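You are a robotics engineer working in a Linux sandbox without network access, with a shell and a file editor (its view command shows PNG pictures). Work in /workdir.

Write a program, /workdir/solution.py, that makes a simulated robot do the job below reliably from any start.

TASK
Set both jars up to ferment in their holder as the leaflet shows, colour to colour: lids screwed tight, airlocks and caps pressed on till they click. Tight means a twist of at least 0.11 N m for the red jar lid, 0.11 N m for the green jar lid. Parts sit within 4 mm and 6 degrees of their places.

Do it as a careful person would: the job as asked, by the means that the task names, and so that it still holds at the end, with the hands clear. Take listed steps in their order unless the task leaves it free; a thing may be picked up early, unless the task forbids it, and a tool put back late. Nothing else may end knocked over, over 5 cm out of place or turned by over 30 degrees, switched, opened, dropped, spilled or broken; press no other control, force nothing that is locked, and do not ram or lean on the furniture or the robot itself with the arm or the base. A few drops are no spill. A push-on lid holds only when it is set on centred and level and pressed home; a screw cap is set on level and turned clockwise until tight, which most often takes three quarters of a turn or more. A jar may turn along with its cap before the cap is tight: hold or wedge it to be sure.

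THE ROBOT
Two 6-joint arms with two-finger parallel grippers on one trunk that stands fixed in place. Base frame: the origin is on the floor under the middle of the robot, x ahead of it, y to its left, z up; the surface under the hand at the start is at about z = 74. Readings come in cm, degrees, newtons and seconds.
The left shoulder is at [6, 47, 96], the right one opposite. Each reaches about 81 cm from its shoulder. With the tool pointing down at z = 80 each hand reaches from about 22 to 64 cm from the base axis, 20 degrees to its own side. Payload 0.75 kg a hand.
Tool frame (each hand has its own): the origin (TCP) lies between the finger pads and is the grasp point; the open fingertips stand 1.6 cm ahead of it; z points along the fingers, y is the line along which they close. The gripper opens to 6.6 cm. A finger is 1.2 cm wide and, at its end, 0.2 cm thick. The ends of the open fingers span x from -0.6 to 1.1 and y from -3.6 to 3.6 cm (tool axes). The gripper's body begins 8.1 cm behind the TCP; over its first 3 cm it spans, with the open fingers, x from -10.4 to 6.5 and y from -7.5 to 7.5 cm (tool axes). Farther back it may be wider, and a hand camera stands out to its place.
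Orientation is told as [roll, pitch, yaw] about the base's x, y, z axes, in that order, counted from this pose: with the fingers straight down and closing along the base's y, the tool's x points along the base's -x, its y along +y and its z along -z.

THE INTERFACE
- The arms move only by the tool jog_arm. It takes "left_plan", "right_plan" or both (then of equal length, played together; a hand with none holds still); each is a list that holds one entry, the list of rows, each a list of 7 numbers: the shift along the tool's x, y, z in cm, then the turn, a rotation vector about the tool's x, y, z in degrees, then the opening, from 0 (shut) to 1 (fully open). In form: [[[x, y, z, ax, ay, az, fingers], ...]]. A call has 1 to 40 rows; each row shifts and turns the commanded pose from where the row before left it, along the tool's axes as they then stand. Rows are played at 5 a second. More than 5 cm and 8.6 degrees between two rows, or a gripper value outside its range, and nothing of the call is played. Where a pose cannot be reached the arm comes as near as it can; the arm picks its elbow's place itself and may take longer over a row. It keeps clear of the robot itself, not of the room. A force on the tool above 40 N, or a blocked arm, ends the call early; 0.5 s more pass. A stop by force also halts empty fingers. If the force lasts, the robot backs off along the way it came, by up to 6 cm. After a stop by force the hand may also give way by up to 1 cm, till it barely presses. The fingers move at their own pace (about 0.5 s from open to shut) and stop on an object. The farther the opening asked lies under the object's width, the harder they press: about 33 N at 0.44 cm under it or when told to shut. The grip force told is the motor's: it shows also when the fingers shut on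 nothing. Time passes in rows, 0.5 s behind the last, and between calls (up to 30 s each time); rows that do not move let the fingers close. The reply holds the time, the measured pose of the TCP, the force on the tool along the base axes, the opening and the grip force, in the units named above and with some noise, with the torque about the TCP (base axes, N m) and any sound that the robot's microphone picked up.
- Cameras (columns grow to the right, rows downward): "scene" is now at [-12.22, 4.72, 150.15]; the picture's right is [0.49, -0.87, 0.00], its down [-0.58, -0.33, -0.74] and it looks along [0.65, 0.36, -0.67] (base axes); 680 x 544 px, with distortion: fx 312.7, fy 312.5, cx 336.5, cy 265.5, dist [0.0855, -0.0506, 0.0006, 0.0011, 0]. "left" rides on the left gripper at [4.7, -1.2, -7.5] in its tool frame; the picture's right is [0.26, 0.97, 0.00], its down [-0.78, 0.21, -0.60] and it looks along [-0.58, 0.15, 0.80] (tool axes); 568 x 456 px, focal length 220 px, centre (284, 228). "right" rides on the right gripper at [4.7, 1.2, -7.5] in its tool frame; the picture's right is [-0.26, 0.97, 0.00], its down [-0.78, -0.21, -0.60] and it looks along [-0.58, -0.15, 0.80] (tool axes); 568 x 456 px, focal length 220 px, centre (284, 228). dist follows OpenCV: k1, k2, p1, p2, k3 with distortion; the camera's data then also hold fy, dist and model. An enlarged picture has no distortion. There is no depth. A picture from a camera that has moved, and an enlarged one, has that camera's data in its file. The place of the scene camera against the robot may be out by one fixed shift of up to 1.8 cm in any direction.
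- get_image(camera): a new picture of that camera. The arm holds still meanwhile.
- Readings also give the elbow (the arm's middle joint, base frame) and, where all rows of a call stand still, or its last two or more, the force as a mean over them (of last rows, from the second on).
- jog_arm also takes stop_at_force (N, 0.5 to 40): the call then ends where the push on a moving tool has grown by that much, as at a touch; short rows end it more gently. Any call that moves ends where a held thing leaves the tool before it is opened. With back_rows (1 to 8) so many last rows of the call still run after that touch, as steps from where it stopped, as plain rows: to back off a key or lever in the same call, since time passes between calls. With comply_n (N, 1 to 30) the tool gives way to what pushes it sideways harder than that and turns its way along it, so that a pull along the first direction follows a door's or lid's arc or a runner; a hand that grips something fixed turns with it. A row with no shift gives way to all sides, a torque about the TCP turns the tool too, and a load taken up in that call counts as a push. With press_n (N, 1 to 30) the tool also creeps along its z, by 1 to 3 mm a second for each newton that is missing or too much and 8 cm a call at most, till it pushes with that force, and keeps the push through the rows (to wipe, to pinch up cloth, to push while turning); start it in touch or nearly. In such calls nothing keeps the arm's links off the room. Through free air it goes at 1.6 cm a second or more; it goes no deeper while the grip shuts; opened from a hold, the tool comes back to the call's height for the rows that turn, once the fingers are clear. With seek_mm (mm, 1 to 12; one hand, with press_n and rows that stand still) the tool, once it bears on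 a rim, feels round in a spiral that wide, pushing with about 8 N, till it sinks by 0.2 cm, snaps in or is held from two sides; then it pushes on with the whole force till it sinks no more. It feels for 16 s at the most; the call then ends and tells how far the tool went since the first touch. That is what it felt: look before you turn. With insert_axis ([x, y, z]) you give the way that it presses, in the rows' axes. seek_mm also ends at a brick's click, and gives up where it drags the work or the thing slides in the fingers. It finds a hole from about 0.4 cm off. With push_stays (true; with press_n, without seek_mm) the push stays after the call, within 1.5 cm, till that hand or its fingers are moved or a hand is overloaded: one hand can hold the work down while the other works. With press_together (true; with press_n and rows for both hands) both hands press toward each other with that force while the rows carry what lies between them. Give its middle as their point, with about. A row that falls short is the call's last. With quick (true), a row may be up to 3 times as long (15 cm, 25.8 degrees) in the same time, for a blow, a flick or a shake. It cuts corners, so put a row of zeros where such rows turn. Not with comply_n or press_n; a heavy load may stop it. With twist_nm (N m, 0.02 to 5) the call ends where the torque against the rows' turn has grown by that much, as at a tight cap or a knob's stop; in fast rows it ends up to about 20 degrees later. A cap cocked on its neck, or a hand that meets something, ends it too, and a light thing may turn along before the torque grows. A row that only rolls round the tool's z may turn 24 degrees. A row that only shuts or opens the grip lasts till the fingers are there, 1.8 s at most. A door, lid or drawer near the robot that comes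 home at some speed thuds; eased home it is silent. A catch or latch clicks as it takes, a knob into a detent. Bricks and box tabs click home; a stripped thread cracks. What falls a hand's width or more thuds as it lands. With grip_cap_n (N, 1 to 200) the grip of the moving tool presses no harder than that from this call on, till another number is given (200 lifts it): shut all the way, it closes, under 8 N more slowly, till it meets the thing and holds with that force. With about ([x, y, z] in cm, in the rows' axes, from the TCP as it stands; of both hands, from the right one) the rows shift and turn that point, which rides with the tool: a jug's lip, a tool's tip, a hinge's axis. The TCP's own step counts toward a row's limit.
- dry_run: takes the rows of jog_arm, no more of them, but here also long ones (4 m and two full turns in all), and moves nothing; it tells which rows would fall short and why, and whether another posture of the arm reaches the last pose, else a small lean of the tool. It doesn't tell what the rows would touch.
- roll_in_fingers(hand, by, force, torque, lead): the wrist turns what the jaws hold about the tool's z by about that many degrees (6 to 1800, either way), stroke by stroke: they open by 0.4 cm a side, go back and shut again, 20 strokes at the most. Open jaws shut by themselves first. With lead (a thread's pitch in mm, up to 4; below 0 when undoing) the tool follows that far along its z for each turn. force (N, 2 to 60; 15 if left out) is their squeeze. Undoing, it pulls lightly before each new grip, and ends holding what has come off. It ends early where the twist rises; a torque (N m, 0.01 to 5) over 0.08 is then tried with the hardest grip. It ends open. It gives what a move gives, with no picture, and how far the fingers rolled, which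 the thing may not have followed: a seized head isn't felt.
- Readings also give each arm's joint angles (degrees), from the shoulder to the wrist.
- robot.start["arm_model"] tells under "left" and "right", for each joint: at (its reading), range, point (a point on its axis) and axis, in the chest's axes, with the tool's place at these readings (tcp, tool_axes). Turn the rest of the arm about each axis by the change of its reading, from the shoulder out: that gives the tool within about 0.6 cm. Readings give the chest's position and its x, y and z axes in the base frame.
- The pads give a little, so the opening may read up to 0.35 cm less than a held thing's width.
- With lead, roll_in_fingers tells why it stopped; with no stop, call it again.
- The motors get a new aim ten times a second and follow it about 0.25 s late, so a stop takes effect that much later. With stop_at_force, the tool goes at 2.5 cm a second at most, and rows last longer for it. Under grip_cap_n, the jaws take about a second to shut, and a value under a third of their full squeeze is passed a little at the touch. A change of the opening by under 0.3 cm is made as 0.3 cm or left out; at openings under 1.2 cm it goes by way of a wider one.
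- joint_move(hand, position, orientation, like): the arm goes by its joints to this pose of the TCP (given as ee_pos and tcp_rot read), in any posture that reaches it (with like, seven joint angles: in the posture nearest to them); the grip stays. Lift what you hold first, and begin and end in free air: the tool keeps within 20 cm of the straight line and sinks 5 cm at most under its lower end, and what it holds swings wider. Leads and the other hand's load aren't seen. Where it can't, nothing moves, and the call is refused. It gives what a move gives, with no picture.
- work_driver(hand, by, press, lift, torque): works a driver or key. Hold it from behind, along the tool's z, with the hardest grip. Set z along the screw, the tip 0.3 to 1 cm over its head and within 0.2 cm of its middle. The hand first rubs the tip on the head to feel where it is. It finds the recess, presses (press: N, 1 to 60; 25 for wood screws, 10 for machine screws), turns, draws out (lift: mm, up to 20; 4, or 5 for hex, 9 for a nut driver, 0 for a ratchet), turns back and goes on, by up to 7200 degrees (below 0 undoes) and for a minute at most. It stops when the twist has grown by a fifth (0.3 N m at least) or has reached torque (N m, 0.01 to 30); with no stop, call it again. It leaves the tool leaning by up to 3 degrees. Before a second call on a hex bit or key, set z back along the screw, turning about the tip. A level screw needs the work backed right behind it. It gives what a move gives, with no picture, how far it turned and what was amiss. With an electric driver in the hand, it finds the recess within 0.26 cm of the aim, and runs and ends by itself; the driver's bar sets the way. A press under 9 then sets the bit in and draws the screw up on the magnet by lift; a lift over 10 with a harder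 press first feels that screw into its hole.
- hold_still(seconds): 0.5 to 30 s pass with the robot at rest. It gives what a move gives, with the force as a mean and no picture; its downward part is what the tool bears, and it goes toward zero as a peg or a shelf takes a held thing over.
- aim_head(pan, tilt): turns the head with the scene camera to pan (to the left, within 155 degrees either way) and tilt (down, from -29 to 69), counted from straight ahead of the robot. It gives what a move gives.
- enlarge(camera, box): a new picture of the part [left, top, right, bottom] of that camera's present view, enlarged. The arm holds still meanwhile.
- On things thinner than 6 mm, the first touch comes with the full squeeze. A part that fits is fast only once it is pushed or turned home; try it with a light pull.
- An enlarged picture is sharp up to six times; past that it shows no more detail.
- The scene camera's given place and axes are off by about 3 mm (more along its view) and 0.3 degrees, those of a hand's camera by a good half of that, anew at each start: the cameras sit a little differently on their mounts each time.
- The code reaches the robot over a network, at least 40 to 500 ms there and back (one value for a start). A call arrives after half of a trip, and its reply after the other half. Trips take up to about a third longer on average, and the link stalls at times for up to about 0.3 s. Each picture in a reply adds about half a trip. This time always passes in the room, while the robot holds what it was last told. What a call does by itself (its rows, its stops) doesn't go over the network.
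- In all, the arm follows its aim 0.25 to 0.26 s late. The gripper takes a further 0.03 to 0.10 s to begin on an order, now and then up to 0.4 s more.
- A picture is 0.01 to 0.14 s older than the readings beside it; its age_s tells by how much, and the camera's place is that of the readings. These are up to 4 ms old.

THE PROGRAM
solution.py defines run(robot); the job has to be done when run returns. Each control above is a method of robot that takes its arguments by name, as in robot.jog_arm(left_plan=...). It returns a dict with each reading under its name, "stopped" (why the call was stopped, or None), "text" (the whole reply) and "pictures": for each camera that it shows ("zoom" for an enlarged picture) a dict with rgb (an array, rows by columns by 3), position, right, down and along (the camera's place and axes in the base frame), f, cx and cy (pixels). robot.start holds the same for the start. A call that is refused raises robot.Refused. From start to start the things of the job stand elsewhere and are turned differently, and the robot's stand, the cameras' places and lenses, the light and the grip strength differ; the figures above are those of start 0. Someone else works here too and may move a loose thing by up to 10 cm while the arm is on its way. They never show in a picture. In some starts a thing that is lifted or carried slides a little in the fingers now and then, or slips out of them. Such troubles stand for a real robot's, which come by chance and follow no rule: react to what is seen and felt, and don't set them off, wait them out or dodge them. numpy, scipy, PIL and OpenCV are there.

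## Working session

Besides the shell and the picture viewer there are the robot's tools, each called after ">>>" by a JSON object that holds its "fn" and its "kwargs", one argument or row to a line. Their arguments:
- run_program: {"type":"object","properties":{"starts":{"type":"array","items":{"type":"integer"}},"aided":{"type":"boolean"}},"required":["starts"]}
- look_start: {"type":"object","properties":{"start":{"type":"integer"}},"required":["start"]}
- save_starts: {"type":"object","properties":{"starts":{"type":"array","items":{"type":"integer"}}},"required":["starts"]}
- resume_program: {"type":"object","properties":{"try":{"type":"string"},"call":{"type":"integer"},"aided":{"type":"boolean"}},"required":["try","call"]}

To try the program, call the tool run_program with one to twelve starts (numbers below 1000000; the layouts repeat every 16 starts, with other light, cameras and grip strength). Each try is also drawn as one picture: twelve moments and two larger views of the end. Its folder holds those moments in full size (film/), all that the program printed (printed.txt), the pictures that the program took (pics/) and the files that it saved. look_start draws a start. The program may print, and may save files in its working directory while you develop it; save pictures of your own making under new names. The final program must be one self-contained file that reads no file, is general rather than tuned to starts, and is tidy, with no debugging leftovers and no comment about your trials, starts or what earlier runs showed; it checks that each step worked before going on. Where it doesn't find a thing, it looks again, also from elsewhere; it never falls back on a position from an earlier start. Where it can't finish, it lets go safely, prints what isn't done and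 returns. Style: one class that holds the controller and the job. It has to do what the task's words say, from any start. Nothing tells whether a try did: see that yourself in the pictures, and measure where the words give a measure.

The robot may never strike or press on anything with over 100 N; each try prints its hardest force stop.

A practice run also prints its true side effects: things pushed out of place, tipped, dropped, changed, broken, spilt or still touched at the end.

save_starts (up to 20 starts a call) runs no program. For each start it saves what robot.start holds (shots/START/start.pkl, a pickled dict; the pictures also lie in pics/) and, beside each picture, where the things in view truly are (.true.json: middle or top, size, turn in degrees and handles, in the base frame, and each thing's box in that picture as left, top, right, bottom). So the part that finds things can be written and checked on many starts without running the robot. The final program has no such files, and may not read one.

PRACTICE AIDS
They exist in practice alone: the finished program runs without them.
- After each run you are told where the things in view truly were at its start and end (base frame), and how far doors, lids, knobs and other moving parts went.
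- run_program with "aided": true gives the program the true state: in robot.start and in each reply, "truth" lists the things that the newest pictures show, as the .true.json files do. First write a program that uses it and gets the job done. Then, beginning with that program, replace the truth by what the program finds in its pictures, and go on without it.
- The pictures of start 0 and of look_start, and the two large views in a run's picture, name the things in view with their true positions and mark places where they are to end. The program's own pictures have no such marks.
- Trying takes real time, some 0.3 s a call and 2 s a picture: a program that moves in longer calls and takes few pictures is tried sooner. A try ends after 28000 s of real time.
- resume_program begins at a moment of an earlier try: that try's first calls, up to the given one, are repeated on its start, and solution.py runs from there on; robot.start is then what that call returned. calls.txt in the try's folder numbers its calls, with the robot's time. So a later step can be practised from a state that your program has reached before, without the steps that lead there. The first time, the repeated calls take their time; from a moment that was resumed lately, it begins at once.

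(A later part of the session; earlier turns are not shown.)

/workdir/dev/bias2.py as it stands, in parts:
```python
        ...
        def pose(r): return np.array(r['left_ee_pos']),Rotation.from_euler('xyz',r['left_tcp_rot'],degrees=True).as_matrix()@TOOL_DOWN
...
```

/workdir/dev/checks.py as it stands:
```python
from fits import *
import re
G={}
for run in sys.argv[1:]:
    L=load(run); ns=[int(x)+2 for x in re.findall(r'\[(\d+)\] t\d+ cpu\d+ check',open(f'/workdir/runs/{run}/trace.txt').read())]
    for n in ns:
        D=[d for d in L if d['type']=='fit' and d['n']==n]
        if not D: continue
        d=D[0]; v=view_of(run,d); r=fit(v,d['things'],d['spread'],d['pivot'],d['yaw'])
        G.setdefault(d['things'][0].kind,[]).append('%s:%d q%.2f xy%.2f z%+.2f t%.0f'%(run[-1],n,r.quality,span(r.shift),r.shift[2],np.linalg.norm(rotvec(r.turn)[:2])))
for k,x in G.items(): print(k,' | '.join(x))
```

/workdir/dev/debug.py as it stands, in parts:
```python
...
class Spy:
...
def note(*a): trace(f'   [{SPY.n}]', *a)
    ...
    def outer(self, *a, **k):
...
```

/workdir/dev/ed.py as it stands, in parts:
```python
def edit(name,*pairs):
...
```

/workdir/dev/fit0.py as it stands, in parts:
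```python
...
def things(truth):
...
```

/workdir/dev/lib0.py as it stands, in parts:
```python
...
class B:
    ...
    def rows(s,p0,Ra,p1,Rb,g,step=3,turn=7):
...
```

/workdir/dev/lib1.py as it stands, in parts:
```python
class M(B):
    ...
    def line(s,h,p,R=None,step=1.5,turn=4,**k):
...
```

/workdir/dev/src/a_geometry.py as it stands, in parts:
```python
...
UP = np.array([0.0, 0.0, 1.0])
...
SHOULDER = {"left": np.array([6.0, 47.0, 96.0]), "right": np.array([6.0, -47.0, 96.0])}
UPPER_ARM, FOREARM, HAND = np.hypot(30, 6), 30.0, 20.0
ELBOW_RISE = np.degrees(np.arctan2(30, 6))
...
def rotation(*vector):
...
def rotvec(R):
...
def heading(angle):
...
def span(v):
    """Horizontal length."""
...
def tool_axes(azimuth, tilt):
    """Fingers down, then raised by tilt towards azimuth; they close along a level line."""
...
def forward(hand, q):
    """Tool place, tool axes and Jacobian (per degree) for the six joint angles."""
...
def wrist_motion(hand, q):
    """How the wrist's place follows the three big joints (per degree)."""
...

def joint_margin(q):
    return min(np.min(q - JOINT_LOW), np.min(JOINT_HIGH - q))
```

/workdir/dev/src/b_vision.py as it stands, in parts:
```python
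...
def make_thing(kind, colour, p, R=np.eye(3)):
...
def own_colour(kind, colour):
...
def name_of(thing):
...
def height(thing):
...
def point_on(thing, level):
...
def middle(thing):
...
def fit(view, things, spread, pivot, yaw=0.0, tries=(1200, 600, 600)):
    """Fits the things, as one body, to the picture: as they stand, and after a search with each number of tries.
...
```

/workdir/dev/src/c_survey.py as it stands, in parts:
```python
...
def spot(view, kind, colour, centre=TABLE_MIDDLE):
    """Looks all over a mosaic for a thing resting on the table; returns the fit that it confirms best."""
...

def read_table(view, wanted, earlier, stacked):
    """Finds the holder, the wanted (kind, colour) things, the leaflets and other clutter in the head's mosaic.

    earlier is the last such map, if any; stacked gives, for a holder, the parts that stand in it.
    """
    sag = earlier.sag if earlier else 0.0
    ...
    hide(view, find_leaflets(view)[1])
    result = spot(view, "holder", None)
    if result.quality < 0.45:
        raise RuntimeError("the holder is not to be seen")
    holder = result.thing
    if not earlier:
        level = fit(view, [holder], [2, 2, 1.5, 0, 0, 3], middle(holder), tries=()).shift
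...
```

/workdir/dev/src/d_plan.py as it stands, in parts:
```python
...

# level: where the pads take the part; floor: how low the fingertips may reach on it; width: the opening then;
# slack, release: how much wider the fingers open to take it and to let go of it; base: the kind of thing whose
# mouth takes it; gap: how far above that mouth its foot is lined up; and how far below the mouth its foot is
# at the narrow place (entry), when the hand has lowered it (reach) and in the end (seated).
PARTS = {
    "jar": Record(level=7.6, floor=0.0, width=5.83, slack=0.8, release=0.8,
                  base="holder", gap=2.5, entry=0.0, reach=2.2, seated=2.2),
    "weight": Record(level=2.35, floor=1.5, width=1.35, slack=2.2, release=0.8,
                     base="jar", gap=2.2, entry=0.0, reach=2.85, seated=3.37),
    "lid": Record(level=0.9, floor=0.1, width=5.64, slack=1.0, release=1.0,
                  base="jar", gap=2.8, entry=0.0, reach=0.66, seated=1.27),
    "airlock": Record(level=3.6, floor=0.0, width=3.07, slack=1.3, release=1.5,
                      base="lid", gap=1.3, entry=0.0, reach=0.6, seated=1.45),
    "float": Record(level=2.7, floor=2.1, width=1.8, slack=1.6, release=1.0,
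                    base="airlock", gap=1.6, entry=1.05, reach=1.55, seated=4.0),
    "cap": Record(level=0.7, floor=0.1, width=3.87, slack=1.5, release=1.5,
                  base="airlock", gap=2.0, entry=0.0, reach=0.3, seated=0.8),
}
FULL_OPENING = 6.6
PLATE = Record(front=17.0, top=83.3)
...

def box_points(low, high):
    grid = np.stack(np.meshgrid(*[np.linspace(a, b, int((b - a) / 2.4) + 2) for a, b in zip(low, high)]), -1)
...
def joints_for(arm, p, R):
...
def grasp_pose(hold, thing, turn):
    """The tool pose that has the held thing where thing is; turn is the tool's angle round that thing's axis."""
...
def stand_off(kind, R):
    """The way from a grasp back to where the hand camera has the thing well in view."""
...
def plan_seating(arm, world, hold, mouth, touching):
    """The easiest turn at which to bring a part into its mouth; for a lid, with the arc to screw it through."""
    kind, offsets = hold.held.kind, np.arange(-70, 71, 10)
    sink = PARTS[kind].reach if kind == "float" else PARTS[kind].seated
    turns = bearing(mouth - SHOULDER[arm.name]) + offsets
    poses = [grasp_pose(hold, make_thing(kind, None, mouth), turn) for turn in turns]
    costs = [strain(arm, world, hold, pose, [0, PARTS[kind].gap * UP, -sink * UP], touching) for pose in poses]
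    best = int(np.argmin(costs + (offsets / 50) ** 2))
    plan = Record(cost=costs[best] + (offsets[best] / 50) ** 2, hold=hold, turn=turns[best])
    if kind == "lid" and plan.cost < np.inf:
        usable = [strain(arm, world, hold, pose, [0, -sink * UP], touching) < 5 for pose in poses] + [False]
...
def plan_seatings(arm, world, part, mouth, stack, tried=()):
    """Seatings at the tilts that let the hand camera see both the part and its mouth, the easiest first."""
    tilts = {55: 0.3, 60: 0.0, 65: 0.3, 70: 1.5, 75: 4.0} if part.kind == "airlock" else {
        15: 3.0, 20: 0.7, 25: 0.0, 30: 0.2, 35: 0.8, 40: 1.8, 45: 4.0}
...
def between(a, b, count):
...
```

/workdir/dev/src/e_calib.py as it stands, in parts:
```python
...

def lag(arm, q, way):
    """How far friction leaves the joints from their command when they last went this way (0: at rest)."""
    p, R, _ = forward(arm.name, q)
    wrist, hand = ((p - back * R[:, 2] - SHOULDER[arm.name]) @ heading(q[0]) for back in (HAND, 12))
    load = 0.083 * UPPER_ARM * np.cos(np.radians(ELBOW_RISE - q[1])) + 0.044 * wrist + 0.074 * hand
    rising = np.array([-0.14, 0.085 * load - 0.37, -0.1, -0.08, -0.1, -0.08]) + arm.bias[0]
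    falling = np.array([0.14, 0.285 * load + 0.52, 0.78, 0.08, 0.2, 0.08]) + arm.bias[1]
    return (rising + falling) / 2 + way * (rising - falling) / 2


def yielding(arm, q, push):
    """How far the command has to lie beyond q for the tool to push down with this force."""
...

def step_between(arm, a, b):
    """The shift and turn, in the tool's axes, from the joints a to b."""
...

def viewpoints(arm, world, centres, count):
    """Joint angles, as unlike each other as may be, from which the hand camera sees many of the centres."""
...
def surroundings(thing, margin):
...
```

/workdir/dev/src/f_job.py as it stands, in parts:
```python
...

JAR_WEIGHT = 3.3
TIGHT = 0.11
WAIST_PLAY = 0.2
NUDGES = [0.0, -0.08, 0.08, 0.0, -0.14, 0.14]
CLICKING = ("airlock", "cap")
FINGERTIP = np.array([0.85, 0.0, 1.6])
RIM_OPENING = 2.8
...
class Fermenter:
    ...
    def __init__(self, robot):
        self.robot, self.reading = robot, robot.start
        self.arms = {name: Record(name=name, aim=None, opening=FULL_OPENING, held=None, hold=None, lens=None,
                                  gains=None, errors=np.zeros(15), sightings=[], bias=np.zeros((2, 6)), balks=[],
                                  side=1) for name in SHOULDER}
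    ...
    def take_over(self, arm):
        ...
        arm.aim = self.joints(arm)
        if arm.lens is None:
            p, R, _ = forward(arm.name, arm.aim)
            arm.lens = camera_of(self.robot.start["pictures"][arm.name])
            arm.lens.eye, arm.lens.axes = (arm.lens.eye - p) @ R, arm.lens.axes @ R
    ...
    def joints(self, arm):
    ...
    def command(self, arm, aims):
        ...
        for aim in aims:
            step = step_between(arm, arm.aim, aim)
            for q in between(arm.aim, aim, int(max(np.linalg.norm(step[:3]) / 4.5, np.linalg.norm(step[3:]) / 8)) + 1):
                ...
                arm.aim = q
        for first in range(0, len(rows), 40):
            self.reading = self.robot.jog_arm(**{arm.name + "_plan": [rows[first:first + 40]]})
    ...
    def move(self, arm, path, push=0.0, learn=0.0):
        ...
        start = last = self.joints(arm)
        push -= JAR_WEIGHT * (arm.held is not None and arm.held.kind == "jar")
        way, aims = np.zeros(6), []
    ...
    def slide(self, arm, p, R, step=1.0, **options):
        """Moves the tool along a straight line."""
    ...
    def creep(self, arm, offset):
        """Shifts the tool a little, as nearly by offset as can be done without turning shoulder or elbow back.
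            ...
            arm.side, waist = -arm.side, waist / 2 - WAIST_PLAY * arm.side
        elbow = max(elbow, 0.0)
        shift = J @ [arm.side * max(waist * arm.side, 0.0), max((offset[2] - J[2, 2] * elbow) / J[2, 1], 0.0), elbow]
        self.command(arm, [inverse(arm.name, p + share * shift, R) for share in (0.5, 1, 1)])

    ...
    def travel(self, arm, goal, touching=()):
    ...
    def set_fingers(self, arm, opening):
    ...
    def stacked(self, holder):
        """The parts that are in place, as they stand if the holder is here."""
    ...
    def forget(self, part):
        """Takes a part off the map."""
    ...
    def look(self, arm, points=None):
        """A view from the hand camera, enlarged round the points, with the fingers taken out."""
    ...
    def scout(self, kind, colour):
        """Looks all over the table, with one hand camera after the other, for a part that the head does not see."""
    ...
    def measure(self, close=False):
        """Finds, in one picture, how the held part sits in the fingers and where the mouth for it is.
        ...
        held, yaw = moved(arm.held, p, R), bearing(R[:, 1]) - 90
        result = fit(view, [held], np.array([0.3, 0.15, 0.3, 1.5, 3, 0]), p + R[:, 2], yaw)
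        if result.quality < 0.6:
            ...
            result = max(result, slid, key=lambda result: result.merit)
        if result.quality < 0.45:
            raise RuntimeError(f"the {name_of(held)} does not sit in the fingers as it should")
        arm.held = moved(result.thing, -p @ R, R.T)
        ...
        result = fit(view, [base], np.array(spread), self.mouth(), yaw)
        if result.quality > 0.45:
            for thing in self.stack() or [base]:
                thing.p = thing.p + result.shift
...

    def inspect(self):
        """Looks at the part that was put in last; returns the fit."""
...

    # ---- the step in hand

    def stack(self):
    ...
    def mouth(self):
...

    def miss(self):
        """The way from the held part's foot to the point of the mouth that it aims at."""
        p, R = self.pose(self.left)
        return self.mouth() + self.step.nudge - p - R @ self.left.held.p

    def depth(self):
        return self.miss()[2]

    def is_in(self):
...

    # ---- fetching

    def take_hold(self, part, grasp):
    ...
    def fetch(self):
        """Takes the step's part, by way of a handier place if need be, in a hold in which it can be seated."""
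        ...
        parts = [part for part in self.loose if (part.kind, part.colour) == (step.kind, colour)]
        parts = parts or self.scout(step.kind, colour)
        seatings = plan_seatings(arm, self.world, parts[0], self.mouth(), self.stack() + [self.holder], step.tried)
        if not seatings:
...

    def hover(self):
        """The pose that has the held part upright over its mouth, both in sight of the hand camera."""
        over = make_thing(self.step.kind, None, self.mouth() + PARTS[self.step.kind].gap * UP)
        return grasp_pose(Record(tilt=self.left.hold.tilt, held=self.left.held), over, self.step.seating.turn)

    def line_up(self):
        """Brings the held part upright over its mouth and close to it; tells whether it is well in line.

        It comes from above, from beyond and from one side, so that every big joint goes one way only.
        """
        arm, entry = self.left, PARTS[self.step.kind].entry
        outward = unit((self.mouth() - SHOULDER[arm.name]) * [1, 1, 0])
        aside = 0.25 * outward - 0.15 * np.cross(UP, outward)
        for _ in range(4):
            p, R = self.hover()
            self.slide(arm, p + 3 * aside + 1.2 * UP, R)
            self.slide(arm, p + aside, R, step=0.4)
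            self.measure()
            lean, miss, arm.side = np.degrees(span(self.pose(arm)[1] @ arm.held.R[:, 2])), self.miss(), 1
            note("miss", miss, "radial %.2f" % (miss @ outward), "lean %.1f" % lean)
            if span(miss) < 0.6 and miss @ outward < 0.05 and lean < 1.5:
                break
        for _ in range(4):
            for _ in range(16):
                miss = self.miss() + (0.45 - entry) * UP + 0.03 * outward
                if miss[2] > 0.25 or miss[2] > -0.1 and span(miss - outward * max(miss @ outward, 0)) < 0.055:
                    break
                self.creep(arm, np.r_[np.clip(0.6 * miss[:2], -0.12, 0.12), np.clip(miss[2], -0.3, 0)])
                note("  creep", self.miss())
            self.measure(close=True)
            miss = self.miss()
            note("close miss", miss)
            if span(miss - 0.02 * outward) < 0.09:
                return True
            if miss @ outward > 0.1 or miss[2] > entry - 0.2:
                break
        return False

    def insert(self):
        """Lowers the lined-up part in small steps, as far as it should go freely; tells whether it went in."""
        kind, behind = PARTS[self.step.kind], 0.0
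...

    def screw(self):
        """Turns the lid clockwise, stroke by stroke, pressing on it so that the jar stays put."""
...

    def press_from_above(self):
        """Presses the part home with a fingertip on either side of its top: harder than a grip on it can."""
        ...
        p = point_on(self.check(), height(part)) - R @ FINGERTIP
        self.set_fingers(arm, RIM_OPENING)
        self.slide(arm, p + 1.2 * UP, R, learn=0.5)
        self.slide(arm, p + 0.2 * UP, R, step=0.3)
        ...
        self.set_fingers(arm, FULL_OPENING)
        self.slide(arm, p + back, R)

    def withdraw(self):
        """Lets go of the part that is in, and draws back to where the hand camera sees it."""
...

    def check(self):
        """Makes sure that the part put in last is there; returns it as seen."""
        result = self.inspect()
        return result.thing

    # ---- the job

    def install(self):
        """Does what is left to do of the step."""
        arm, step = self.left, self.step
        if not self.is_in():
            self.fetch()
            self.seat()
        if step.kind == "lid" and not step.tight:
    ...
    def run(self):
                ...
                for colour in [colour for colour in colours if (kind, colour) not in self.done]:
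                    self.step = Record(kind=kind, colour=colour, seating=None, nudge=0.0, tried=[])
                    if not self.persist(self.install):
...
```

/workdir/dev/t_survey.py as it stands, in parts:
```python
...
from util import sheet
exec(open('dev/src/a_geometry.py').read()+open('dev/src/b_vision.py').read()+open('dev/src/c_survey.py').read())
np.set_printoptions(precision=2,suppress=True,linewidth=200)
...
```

View /workdir/pics/a.png

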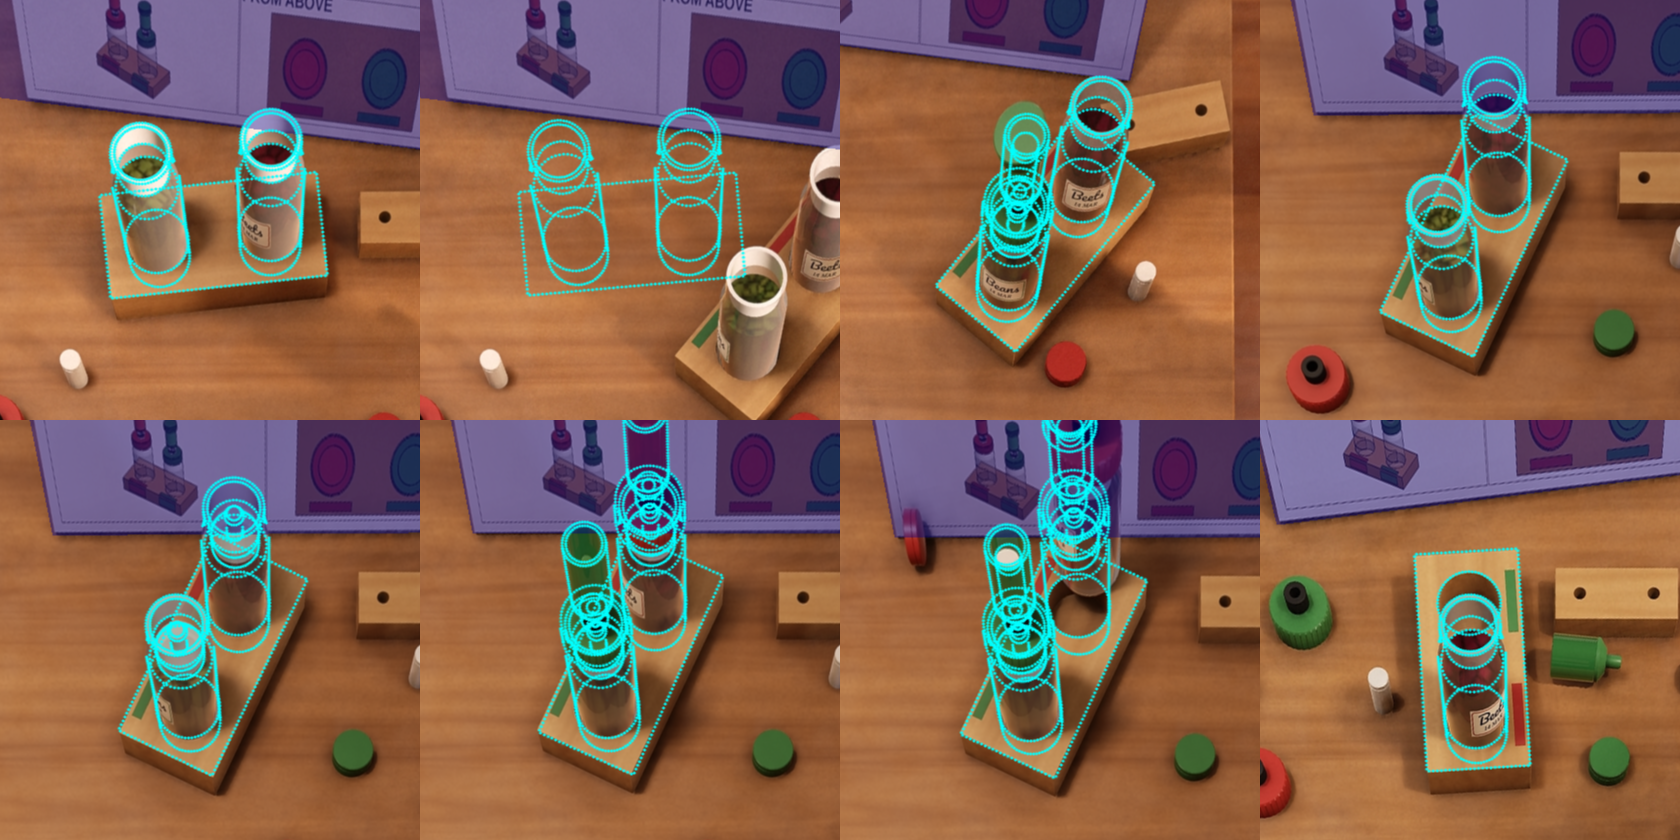

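```bash
cd /workdir/dev; cp src/f_job.py old_f_job_033.py; python3 - <<'E'
from ed import edit
edit('a_geometry','''def joint_margin(q):''','''def descents(hand, q):
    """How far outward the wrist goes for each cm by which the shoulder, and by which the elbow, lowers it."""
    J = wrist_motion(hand, q)
    return heading(q[0]) @ J[:, 1:] / -J[2, 1:]


def loads(hand, q, weight):
    """The torques (N m) of gravity on shoulder and elbow, with this weight (N) in the fingers."""
    p, R, _ = forward(hand, q)
    elbow = UPPER_ARM * np.cos(np.radians(ELBOW_RISE - q[1]))
    levers = (p - np.outer([HAND, 12, 0], R[:, 2]) - SHOULDER[hand]) @ heading(q[0])
    weights = np.array([4.4, 7.4, weight])
    return (8.3 * elbow + weights @ levers) / 100, weights @ (levers - elbow) / 100


def joint_margin(q):''')
edit('e_calib',('def lag(arm','def yielding'),'''def lag(arm, q, way):
    """How far friction leaves the joints from their command when they last went this way (0: at rest)."""
    bare, (shoulder, elbow) = loads(arm.name, q, 0.0)[0], loads(arm.name, q, weight_of(arm.held))
    rising = np.array([-0.12, 0.07 * bare - 0.22, -0.08, -0.24, -0.17, -0.2]) + arm.bias[0]
    falling = np.array([0.12, 0.26 * shoulder + 0.64, 0.3 * elbow - 0.15, 0.12, 0.28, 0.2]) + arm.bias[1]
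    return (rising + falling) / 2 + way * (rising - falling) / 2


''',('def step_between','def viewpoints'),'''def step_to(arm, q):
    """The shift and turn, in the tool's axes, from the arm's command to these joints."""
    (p0, R0), (p1, R1, _) = arm.command, forward(arm.name, q)
    return np.r_[(p1 - p0) @ R0, rotvec(R0.T @ R1)]


''')
edit('d_plan',('# level: where','FULL_OPENING ='),'''# level: where the pads take the part; floor: how low the fingertips may reach on it; width: the opening then;
# slack, release: how much wider the fingers open to take it and to let go of it; base: the kind of thing whose
# mouth takes it; gap: how far above that mouth its foot is lined up; and how far below the mouth its foot is
# when the hand has lowered it (reach) and in the end (seated).
PARTS = {
    "jar": Record(level=7.0, floor=0.0, width=5.83, slack=0.8, release=0.8,
                  base="holder", gap=2.3, reach=2.2, seated=2.2),
    "weight": Record(level=2.35, floor=1.5, width=1.35, slack=2.2, release=0.8,
                     base="jar", gap=2.2, reach=2.85, seated=3.27),
    "lid": Record(level=0.9, floor=0.1, width=5.64, slack=1.0, release=1.0,
                  base="jar", gap=2.8, reach=0.66, seated=1.27),
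    "airlock": Record(level=3.6, floor=0.0, width=3.07, slack=1.3, release=1.5,
                      base="lid", gap=1.5, reach=1.0, seated=1.45),
    "float": Record(level=2.7, floor=2.1, width=1.8, slack=1.6, release=1.0,
                    base="airlock", gap=1.8, reach=1.55, seated=4.05),
    "cap": Record(level=0.7, floor=0.1, width=3.87, slack=1.5, release=1.5,
                  base="airlock", gap=2.0, reach=0.65, seated=0.8),
}
''','''def box_points(''','''def weight_of(held):
    return 3.3 if held and held.kind == "jar" else 0.0


def box_points(''',
('''    best = int(np.argmin(costs + (offsets / 50) ** 2))''','''    if kind == "lid" and plan'''),'''    for k, pose in enumerate(poses):
        q = joints_for(arm, *pose)
        heave = loads(arm.name, q, 1.8 * weight_of(hold.held))[0]
        costs[k] += (offsets[k] / 50) ** 2 + (max(70 - q[2], 0) / 15) ** 2 + 2 * max(heave - 12.3, 0) ** 2
    best = int(np.argmin(costs))
    plan = Record(cost=costs[best], hold=hold, turn=turns[best])
''',
'''    """The easiest turn at which to bring a part into its mouth; for a lid, with the arc to screw it through."""''',
'''    """The easiest turn at which to bring a part into its mouth; for a lid, with the arc to screw it through.

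    A nearly straight arm can hardly steer the part, and its shoulder can hardly lift a jar.
    """''',
'{55: 0.3, 60: 0.0,','{50: 1.5, 55: 0.3, 60: 0.0,')
edit('c_survey','''def read_table(''','''def find_holder(view, earlier, stacked):
    """The holder; as jars in it may hide its labels, it is looked for together with them, first where it was."""
    def fit_filled(holder, reach, tries):
        body = [holder] + [stack[0] for stack in stacked(holder).values() if stack]
        return fit(view, body, np.array([reach, reach, 0, 0, 0, 3 * reach]), middle(holder), tries=tries)

    results = [fit_filled(earlier.holder, 0.5, [1200])] if earlier else []
    if not results or results[0].quality < 0.6:
        spotted = spot(view, "holder", None)
        results += [fit_filled(spotted.thing, 0.5, [1200])] if spotted.quality else []
        results += [fit_filled(earlier.holder, 5, [9000] * 4)] if earlier else []
    results = [result for result in results if result.quality > 0.45]
    if not results:
        raise RuntimeError("the holder is not to be seen")
    return max(results, key=lambda result: result.quality).thing


def read_table(''','''    result = spot(view, "holder", None)
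    if result.quality < 0.45:
        raise RuntimeError("the holder is not to be seen")
    holder = result.thing
''','''    holder = find_holder(view, earlier, stacked)
''')
edit('f_job','JAR_WEIGHT = 3.3\n','','WAIST_PLAY = 0.2\n','WAIST_PLAY = 0.2\nRUN_UP = np.array([0.4, 1.0, 1.5])\n',
'Record(name=name, aim=None, opening=FULL_OPENING, held=None, hold=None, lens=None,\n                                  gains=None,','Record(name=name, aim=None, command=None, opening=FULL_OPENING, held=None, hold=None,\n                                  lens=None, gains=None,',
'''        if arm.lens is None:
            p, R, _ = forward(arm.name, arm.aim)
''','''        arm.command = p, R = forward(arm.name, arm.aim)[:2]
        if arm.lens is None:
''',
('''            step = step_between(arm, arm.aim, aim)''','''        for first in range(0, len(rows), 40)'''),'''            step = step_to(arm, aim)
            for q in between(arm.aim, aim, int(max(np.linalg.norm(step[:3]) / 4.5, np.linalg.norm(step[3:]) / 8)) + 1):
                (p, R), row = arm.command, np.round(step_to(arm, q), 2)
                arm.aim, arm.command = q, (p + R @ row[:3], R @ rotation(*row[3:]))
                rows.append([*row.tolist(), grip])
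''',
'push -= JAR_WEIGHT * (arm.held is not None and arm.held.kind == "jar")','push -= weight_of(arm.held)',
'''        elbow = max(elbow, 0.0)
        shift = J @ [arm.side * max(waist * arm.side, 0.0), max((offset[2] - J[2, 2] * elbow) / J[2, 1], 0.0), elbow]
''','''        elbow = np.clip(elbow, 0.0, offset[2] / J[2, 2])
        shift = J @ [arm.side * max(waist * arm.side, 0.0), (offset[2] - J[2, 2] * elbow) / J[2, 1], elbow]
''',
('''        result = fit(view, [held], np.array([0.3, 0.15, 0.3, 1.5, 3, 0])''','''        if result.quality < 0.45:
            raise RuntimeError(f"the {name_of(held)} does'''),'''        result = fit(view, [held], np.array([0.15, 0.12, 0.15, 1, 1, 0]), p + R[:, 2], yaw)
        slid = fit(view, [held], np.array([0.6, 0.15, 0.6, 2, 7, 0]), p + R[:, 2], yaw, [3000] * 2)
        if slid.merit > result.merit + 0.06:
            note("slid")
            result = slid
''',
'''        if result.quality > 0.45:
            for thing in self.stack()''','''        if result.quality > 0.48:
            for thing in self.stack()''',
('''    def inspect(self):''','''    # ---- the step in hand'''),'''    def check(self):
        """Makes sure that the part put in last is there; returns it as seen."""
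        part = self.stack()[-1]
        view = self.look(self.left, surroundings(part, 2.5))
        result = fit(view, [part], np.array([0.3, 0.3, 0.3, 3, 3, 0]), middle(part))
        if result.quality < (0.37 if part.kind == "float" else 0.55) or result.shift[2] > 0.8:
            self.forget(part)
            raise RuntimeError(f"the {name_of(part)} is not in its place")
        return result.thing

''',
('''    def miss(self):''','''    def depth(self):'''),'''    def miss(self):
        """The way from the held part's foot sideways to the line that it is to come down, and up to the mouth."""
        p, R = self.pose(self.left)
        way = self.mouth() + self.step.nudge - p - R @ self.left.held.p
        return way + self.step.slant * max(-way[2], 0)

''',
'''    # ---- fetching
''','''    def is_lost(self):
        """Whether the map lacks a part such as the step needs."""
        colour = own_colour(self.step.kind, self.step.colour)
        return sum((t.kind, t.colour) == (self.step.kind, colour) for t in self.world.things) < (1 if colour else 2)

    def enter(self):
        """Maps the step's part as being in its place."""
        kind, colour = self.step.kind, self.step.colour
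        part = make_thing(kind, own_colour(kind, colour), self.mouth() - PARTS[kind].seated * UP)
        self.stack().append(part)
        self.world.things.append(part)

    # ---- fetching
''',
('''    def hover(self):''','''    def screw(self):'''),'''    def hover(self):
        """The pose that has the held part upright on its line over the mouth, both in sight of the hand camera."""
        over = make_thing(self.step.kind, None, self.mouth() + PARTS[self.step.kind].gap * (UP + self.step.slant))
        return grasp_pose(Record(tilt=self.left.hold.tilt, held=self.left.held), over, self.step.seating.turn)

    def run_up(self):
        """Brings the held part to its line, every big joint going the way in which it is to go on from there.

        The line slants so that shoulder and elbow can steer the part to either side of it without turning back.
        """
        arm, step = self.left, self.step
        q = joints_for(arm, *self.hover())
        by_shoulder, by_elbow = descents(arm.name, q)
        slope = np.clip((by_shoulder + by_elbow) / 2, -0.22, 0)
        step.slant, step.across = -slope * heading(q[0]), heading(q[0] + 90)
        for _ in range(4):
            p, R = self.hover()
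            self.slide(arm, p - 0.15 * step.across - wrist_motion(arm.name, q) @ RUN_UP, R)
            self.slide(arm, p - 0.15 * step.across, R, step=0.4, learn=0.4)
            self.measure()
            lean, miss, arm.side = np.degrees(span(self.pose(arm)[1] @ arm.held.R[:, 2])), self.miss(), 1
            steer = slope + miss @ heading(q[0]) / max(-miss[2] - 0.3, 0.3)
            note("miss", miss, "radial %.2f across %.2f" % (miss @ heading(q[0]), miss @ step.across), "lean %.1f" % lean, "steer %.2f in %.2f %.2f" % (steer, by_elbow, by_shoulder))
            if lean < 1.5 and span(miss) < 0.7 and miss[2] < -1 and by_elbow + 0.04 < steer < by_shoulder - 0.04:
                return

    def lower(self, depth):
        """Brings the held part down its line in small steps, to this depth or till it meets something."""
        behind = 0.0
        for _ in range(36):
            miss = self.miss()
            drop = np.clip(depth - miss[2], 0, 0.15 if abs(miss[2]) < 0.5 else 0.3)
            if abs(miss @ self.step.across) > 0.055 and -0.8 < miss[2] < -0.15:
                drop = 0.0
            elif drop < 0.07 or behind > 0.25 or miss[2] > -0.15 and span(miss) > 0.35:
                return
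            most = 0.12 if miss[2] < -0.15 else 0.06
            steer = np.clip(0.6 * miss, -most, most) - self.step.slant * np.clip(-miss[2], 0, drop)
            self.creep(self.left, np.r_[steer[:2], -drop])
            behind = max(0.0, behind + 0.85 * drop - (self.depth() - miss[2]))
            note("  sink" if depth > 0 else "  creep", self.miss(), "behind %.2f" % behind, self.reading["left_ft_force"])

    def line_up(self):
        """Brings the held part close over its mouth; tells whether it is well in line."""
        self.run_up()
        for _ in range(4):
            self.lower(-0.45)
            self.measure(close=True)
            miss = self.miss()
            across = miss @ self.step.across
            note("close miss", miss, "across %.2f" % across)
            if span(miss - across * self.step.across) > 0.16 or miss[2] > -0.15:
                return span(miss) < 0.1
            if abs(across) < 0.07 and miss[2] > -0.8:
                return True
        return False

    def seat(self):
        """Puts the held part into its mouth, aiming a little differently each time that it catches on the rim."""
        arm, step, reach = self.left, self.step, PARTS[self.step.kind].reach
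        p, R = self.hover()
        self.travel(arm, joints_for(arm, p + 1.5 * UP, R), self.stack() + [self.holder])
        step.tried.append(arm.hold.tilt)
        step.turned, step.twists, step.tight, nudges = 0.0, [], False, list(NUDGES)
        for _ in range(7):
            step.nudge, self.clicked = nudges[0] * heading(step.seating.turn), False
            if self.line_up():
                self.lower(reach)
                if self.depth() > reach - 0.3:
                    return self.enter()
                nudges.append(nudges.pop(0))
            self.shift(arm, (max(self.depth(), 0) + 0.6) * UP, step=0.4)
        raise RuntimeError(f"the {name_of(arm.held)} does not go in")

''',
('''    def press_from_above(self):''','''        self.set_fingers(arm, RIM_OPENING)
        self.slide(arm, p + 1.2'''),'''    def look_from_above(self):
        """Takes the empty hand over the part put in last and checks it; returns the pose that touches its top."""
        arm, part = self.left, self.stack()[-1]
        top = point_on(part, height(part))
        seatings = plan_seatings(arm, self.world, make_thing("cap", None, top), top, self.stack() + [self.holder])
        if not seatings:
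            raise RuntimeError(f"the arm cannot get over the {name_of(part)}")
        R = tool_axes(seatings[0].turn, seatings[0].hold.tilt)
        self.set_fingers(arm, FULL_OPENING)
        self.travel(arm, joints_for(arm, top - R @ FINGERTIP + stand_off("cap", R), R))
        return point_on(self.check(), height(part)) - R @ FINGERTIP, R

    def press_from_above(self):
        """Presses the part home with a fingertip on either side of its top: harder than a grip on it can."""
        arm, (p, R) = self.left, self.look_from_above()
''','''        self.slide(arm, p + back, R)

    def withdraw''','''        self.slide(arm, p + stand_off("cap", R), R)

    def withdraw''',
('''    def check(self):
        """Makes sure that the part put in last is there; returns it as seen."""
        result = self.inspect()''','''    # ---- the job'''),'',
'''        if not self.is_in():
            self.fetch()
''','''        if step.seating and self.is_lost():
            self.enter()
            with suppress(RuntimeError):
                self.look_from_above()
        if not self.is_in():
            self.fetch()
''',
'''        parts = parts or self.scout(step.kind, colour)
''','''        parts = parts or self.scout(step.kind, colour)
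''',
'Record(kind=kind, colour=colour, seating=None, nudge=0.0, tried=[])','Record(kind=kind, colour=colour, seating=None, nudge=0.0, slant=0.0, tried=[])')
E
grep -n "is_lost\|step_between\|entry" src/*.py; python3 build.py; python3 lint.py
```

```text
src/c_survey.py:155:    for kind, colour in sorted(wanted + [("rack", None)], key=lambda entry: order.index(entry[0])):
src/f_job.py:311:    def is_lost(self):
src/f_job.py:561:        if step.seating and self.is_lost():
unknown methods set() | lines 1735 | long 32
```

```bash
cd /workdir && wc -l dev/src/*.py
```

```text
  115 dev/src/a_geometry.py
  327 dev/src/b_vision.py
  165 dev/src/c_survey.py
  332 dev/src/d_plan.py
   68 dev/src/e_calib.py
  639 dev/src/f_job.py
 1646 total
```

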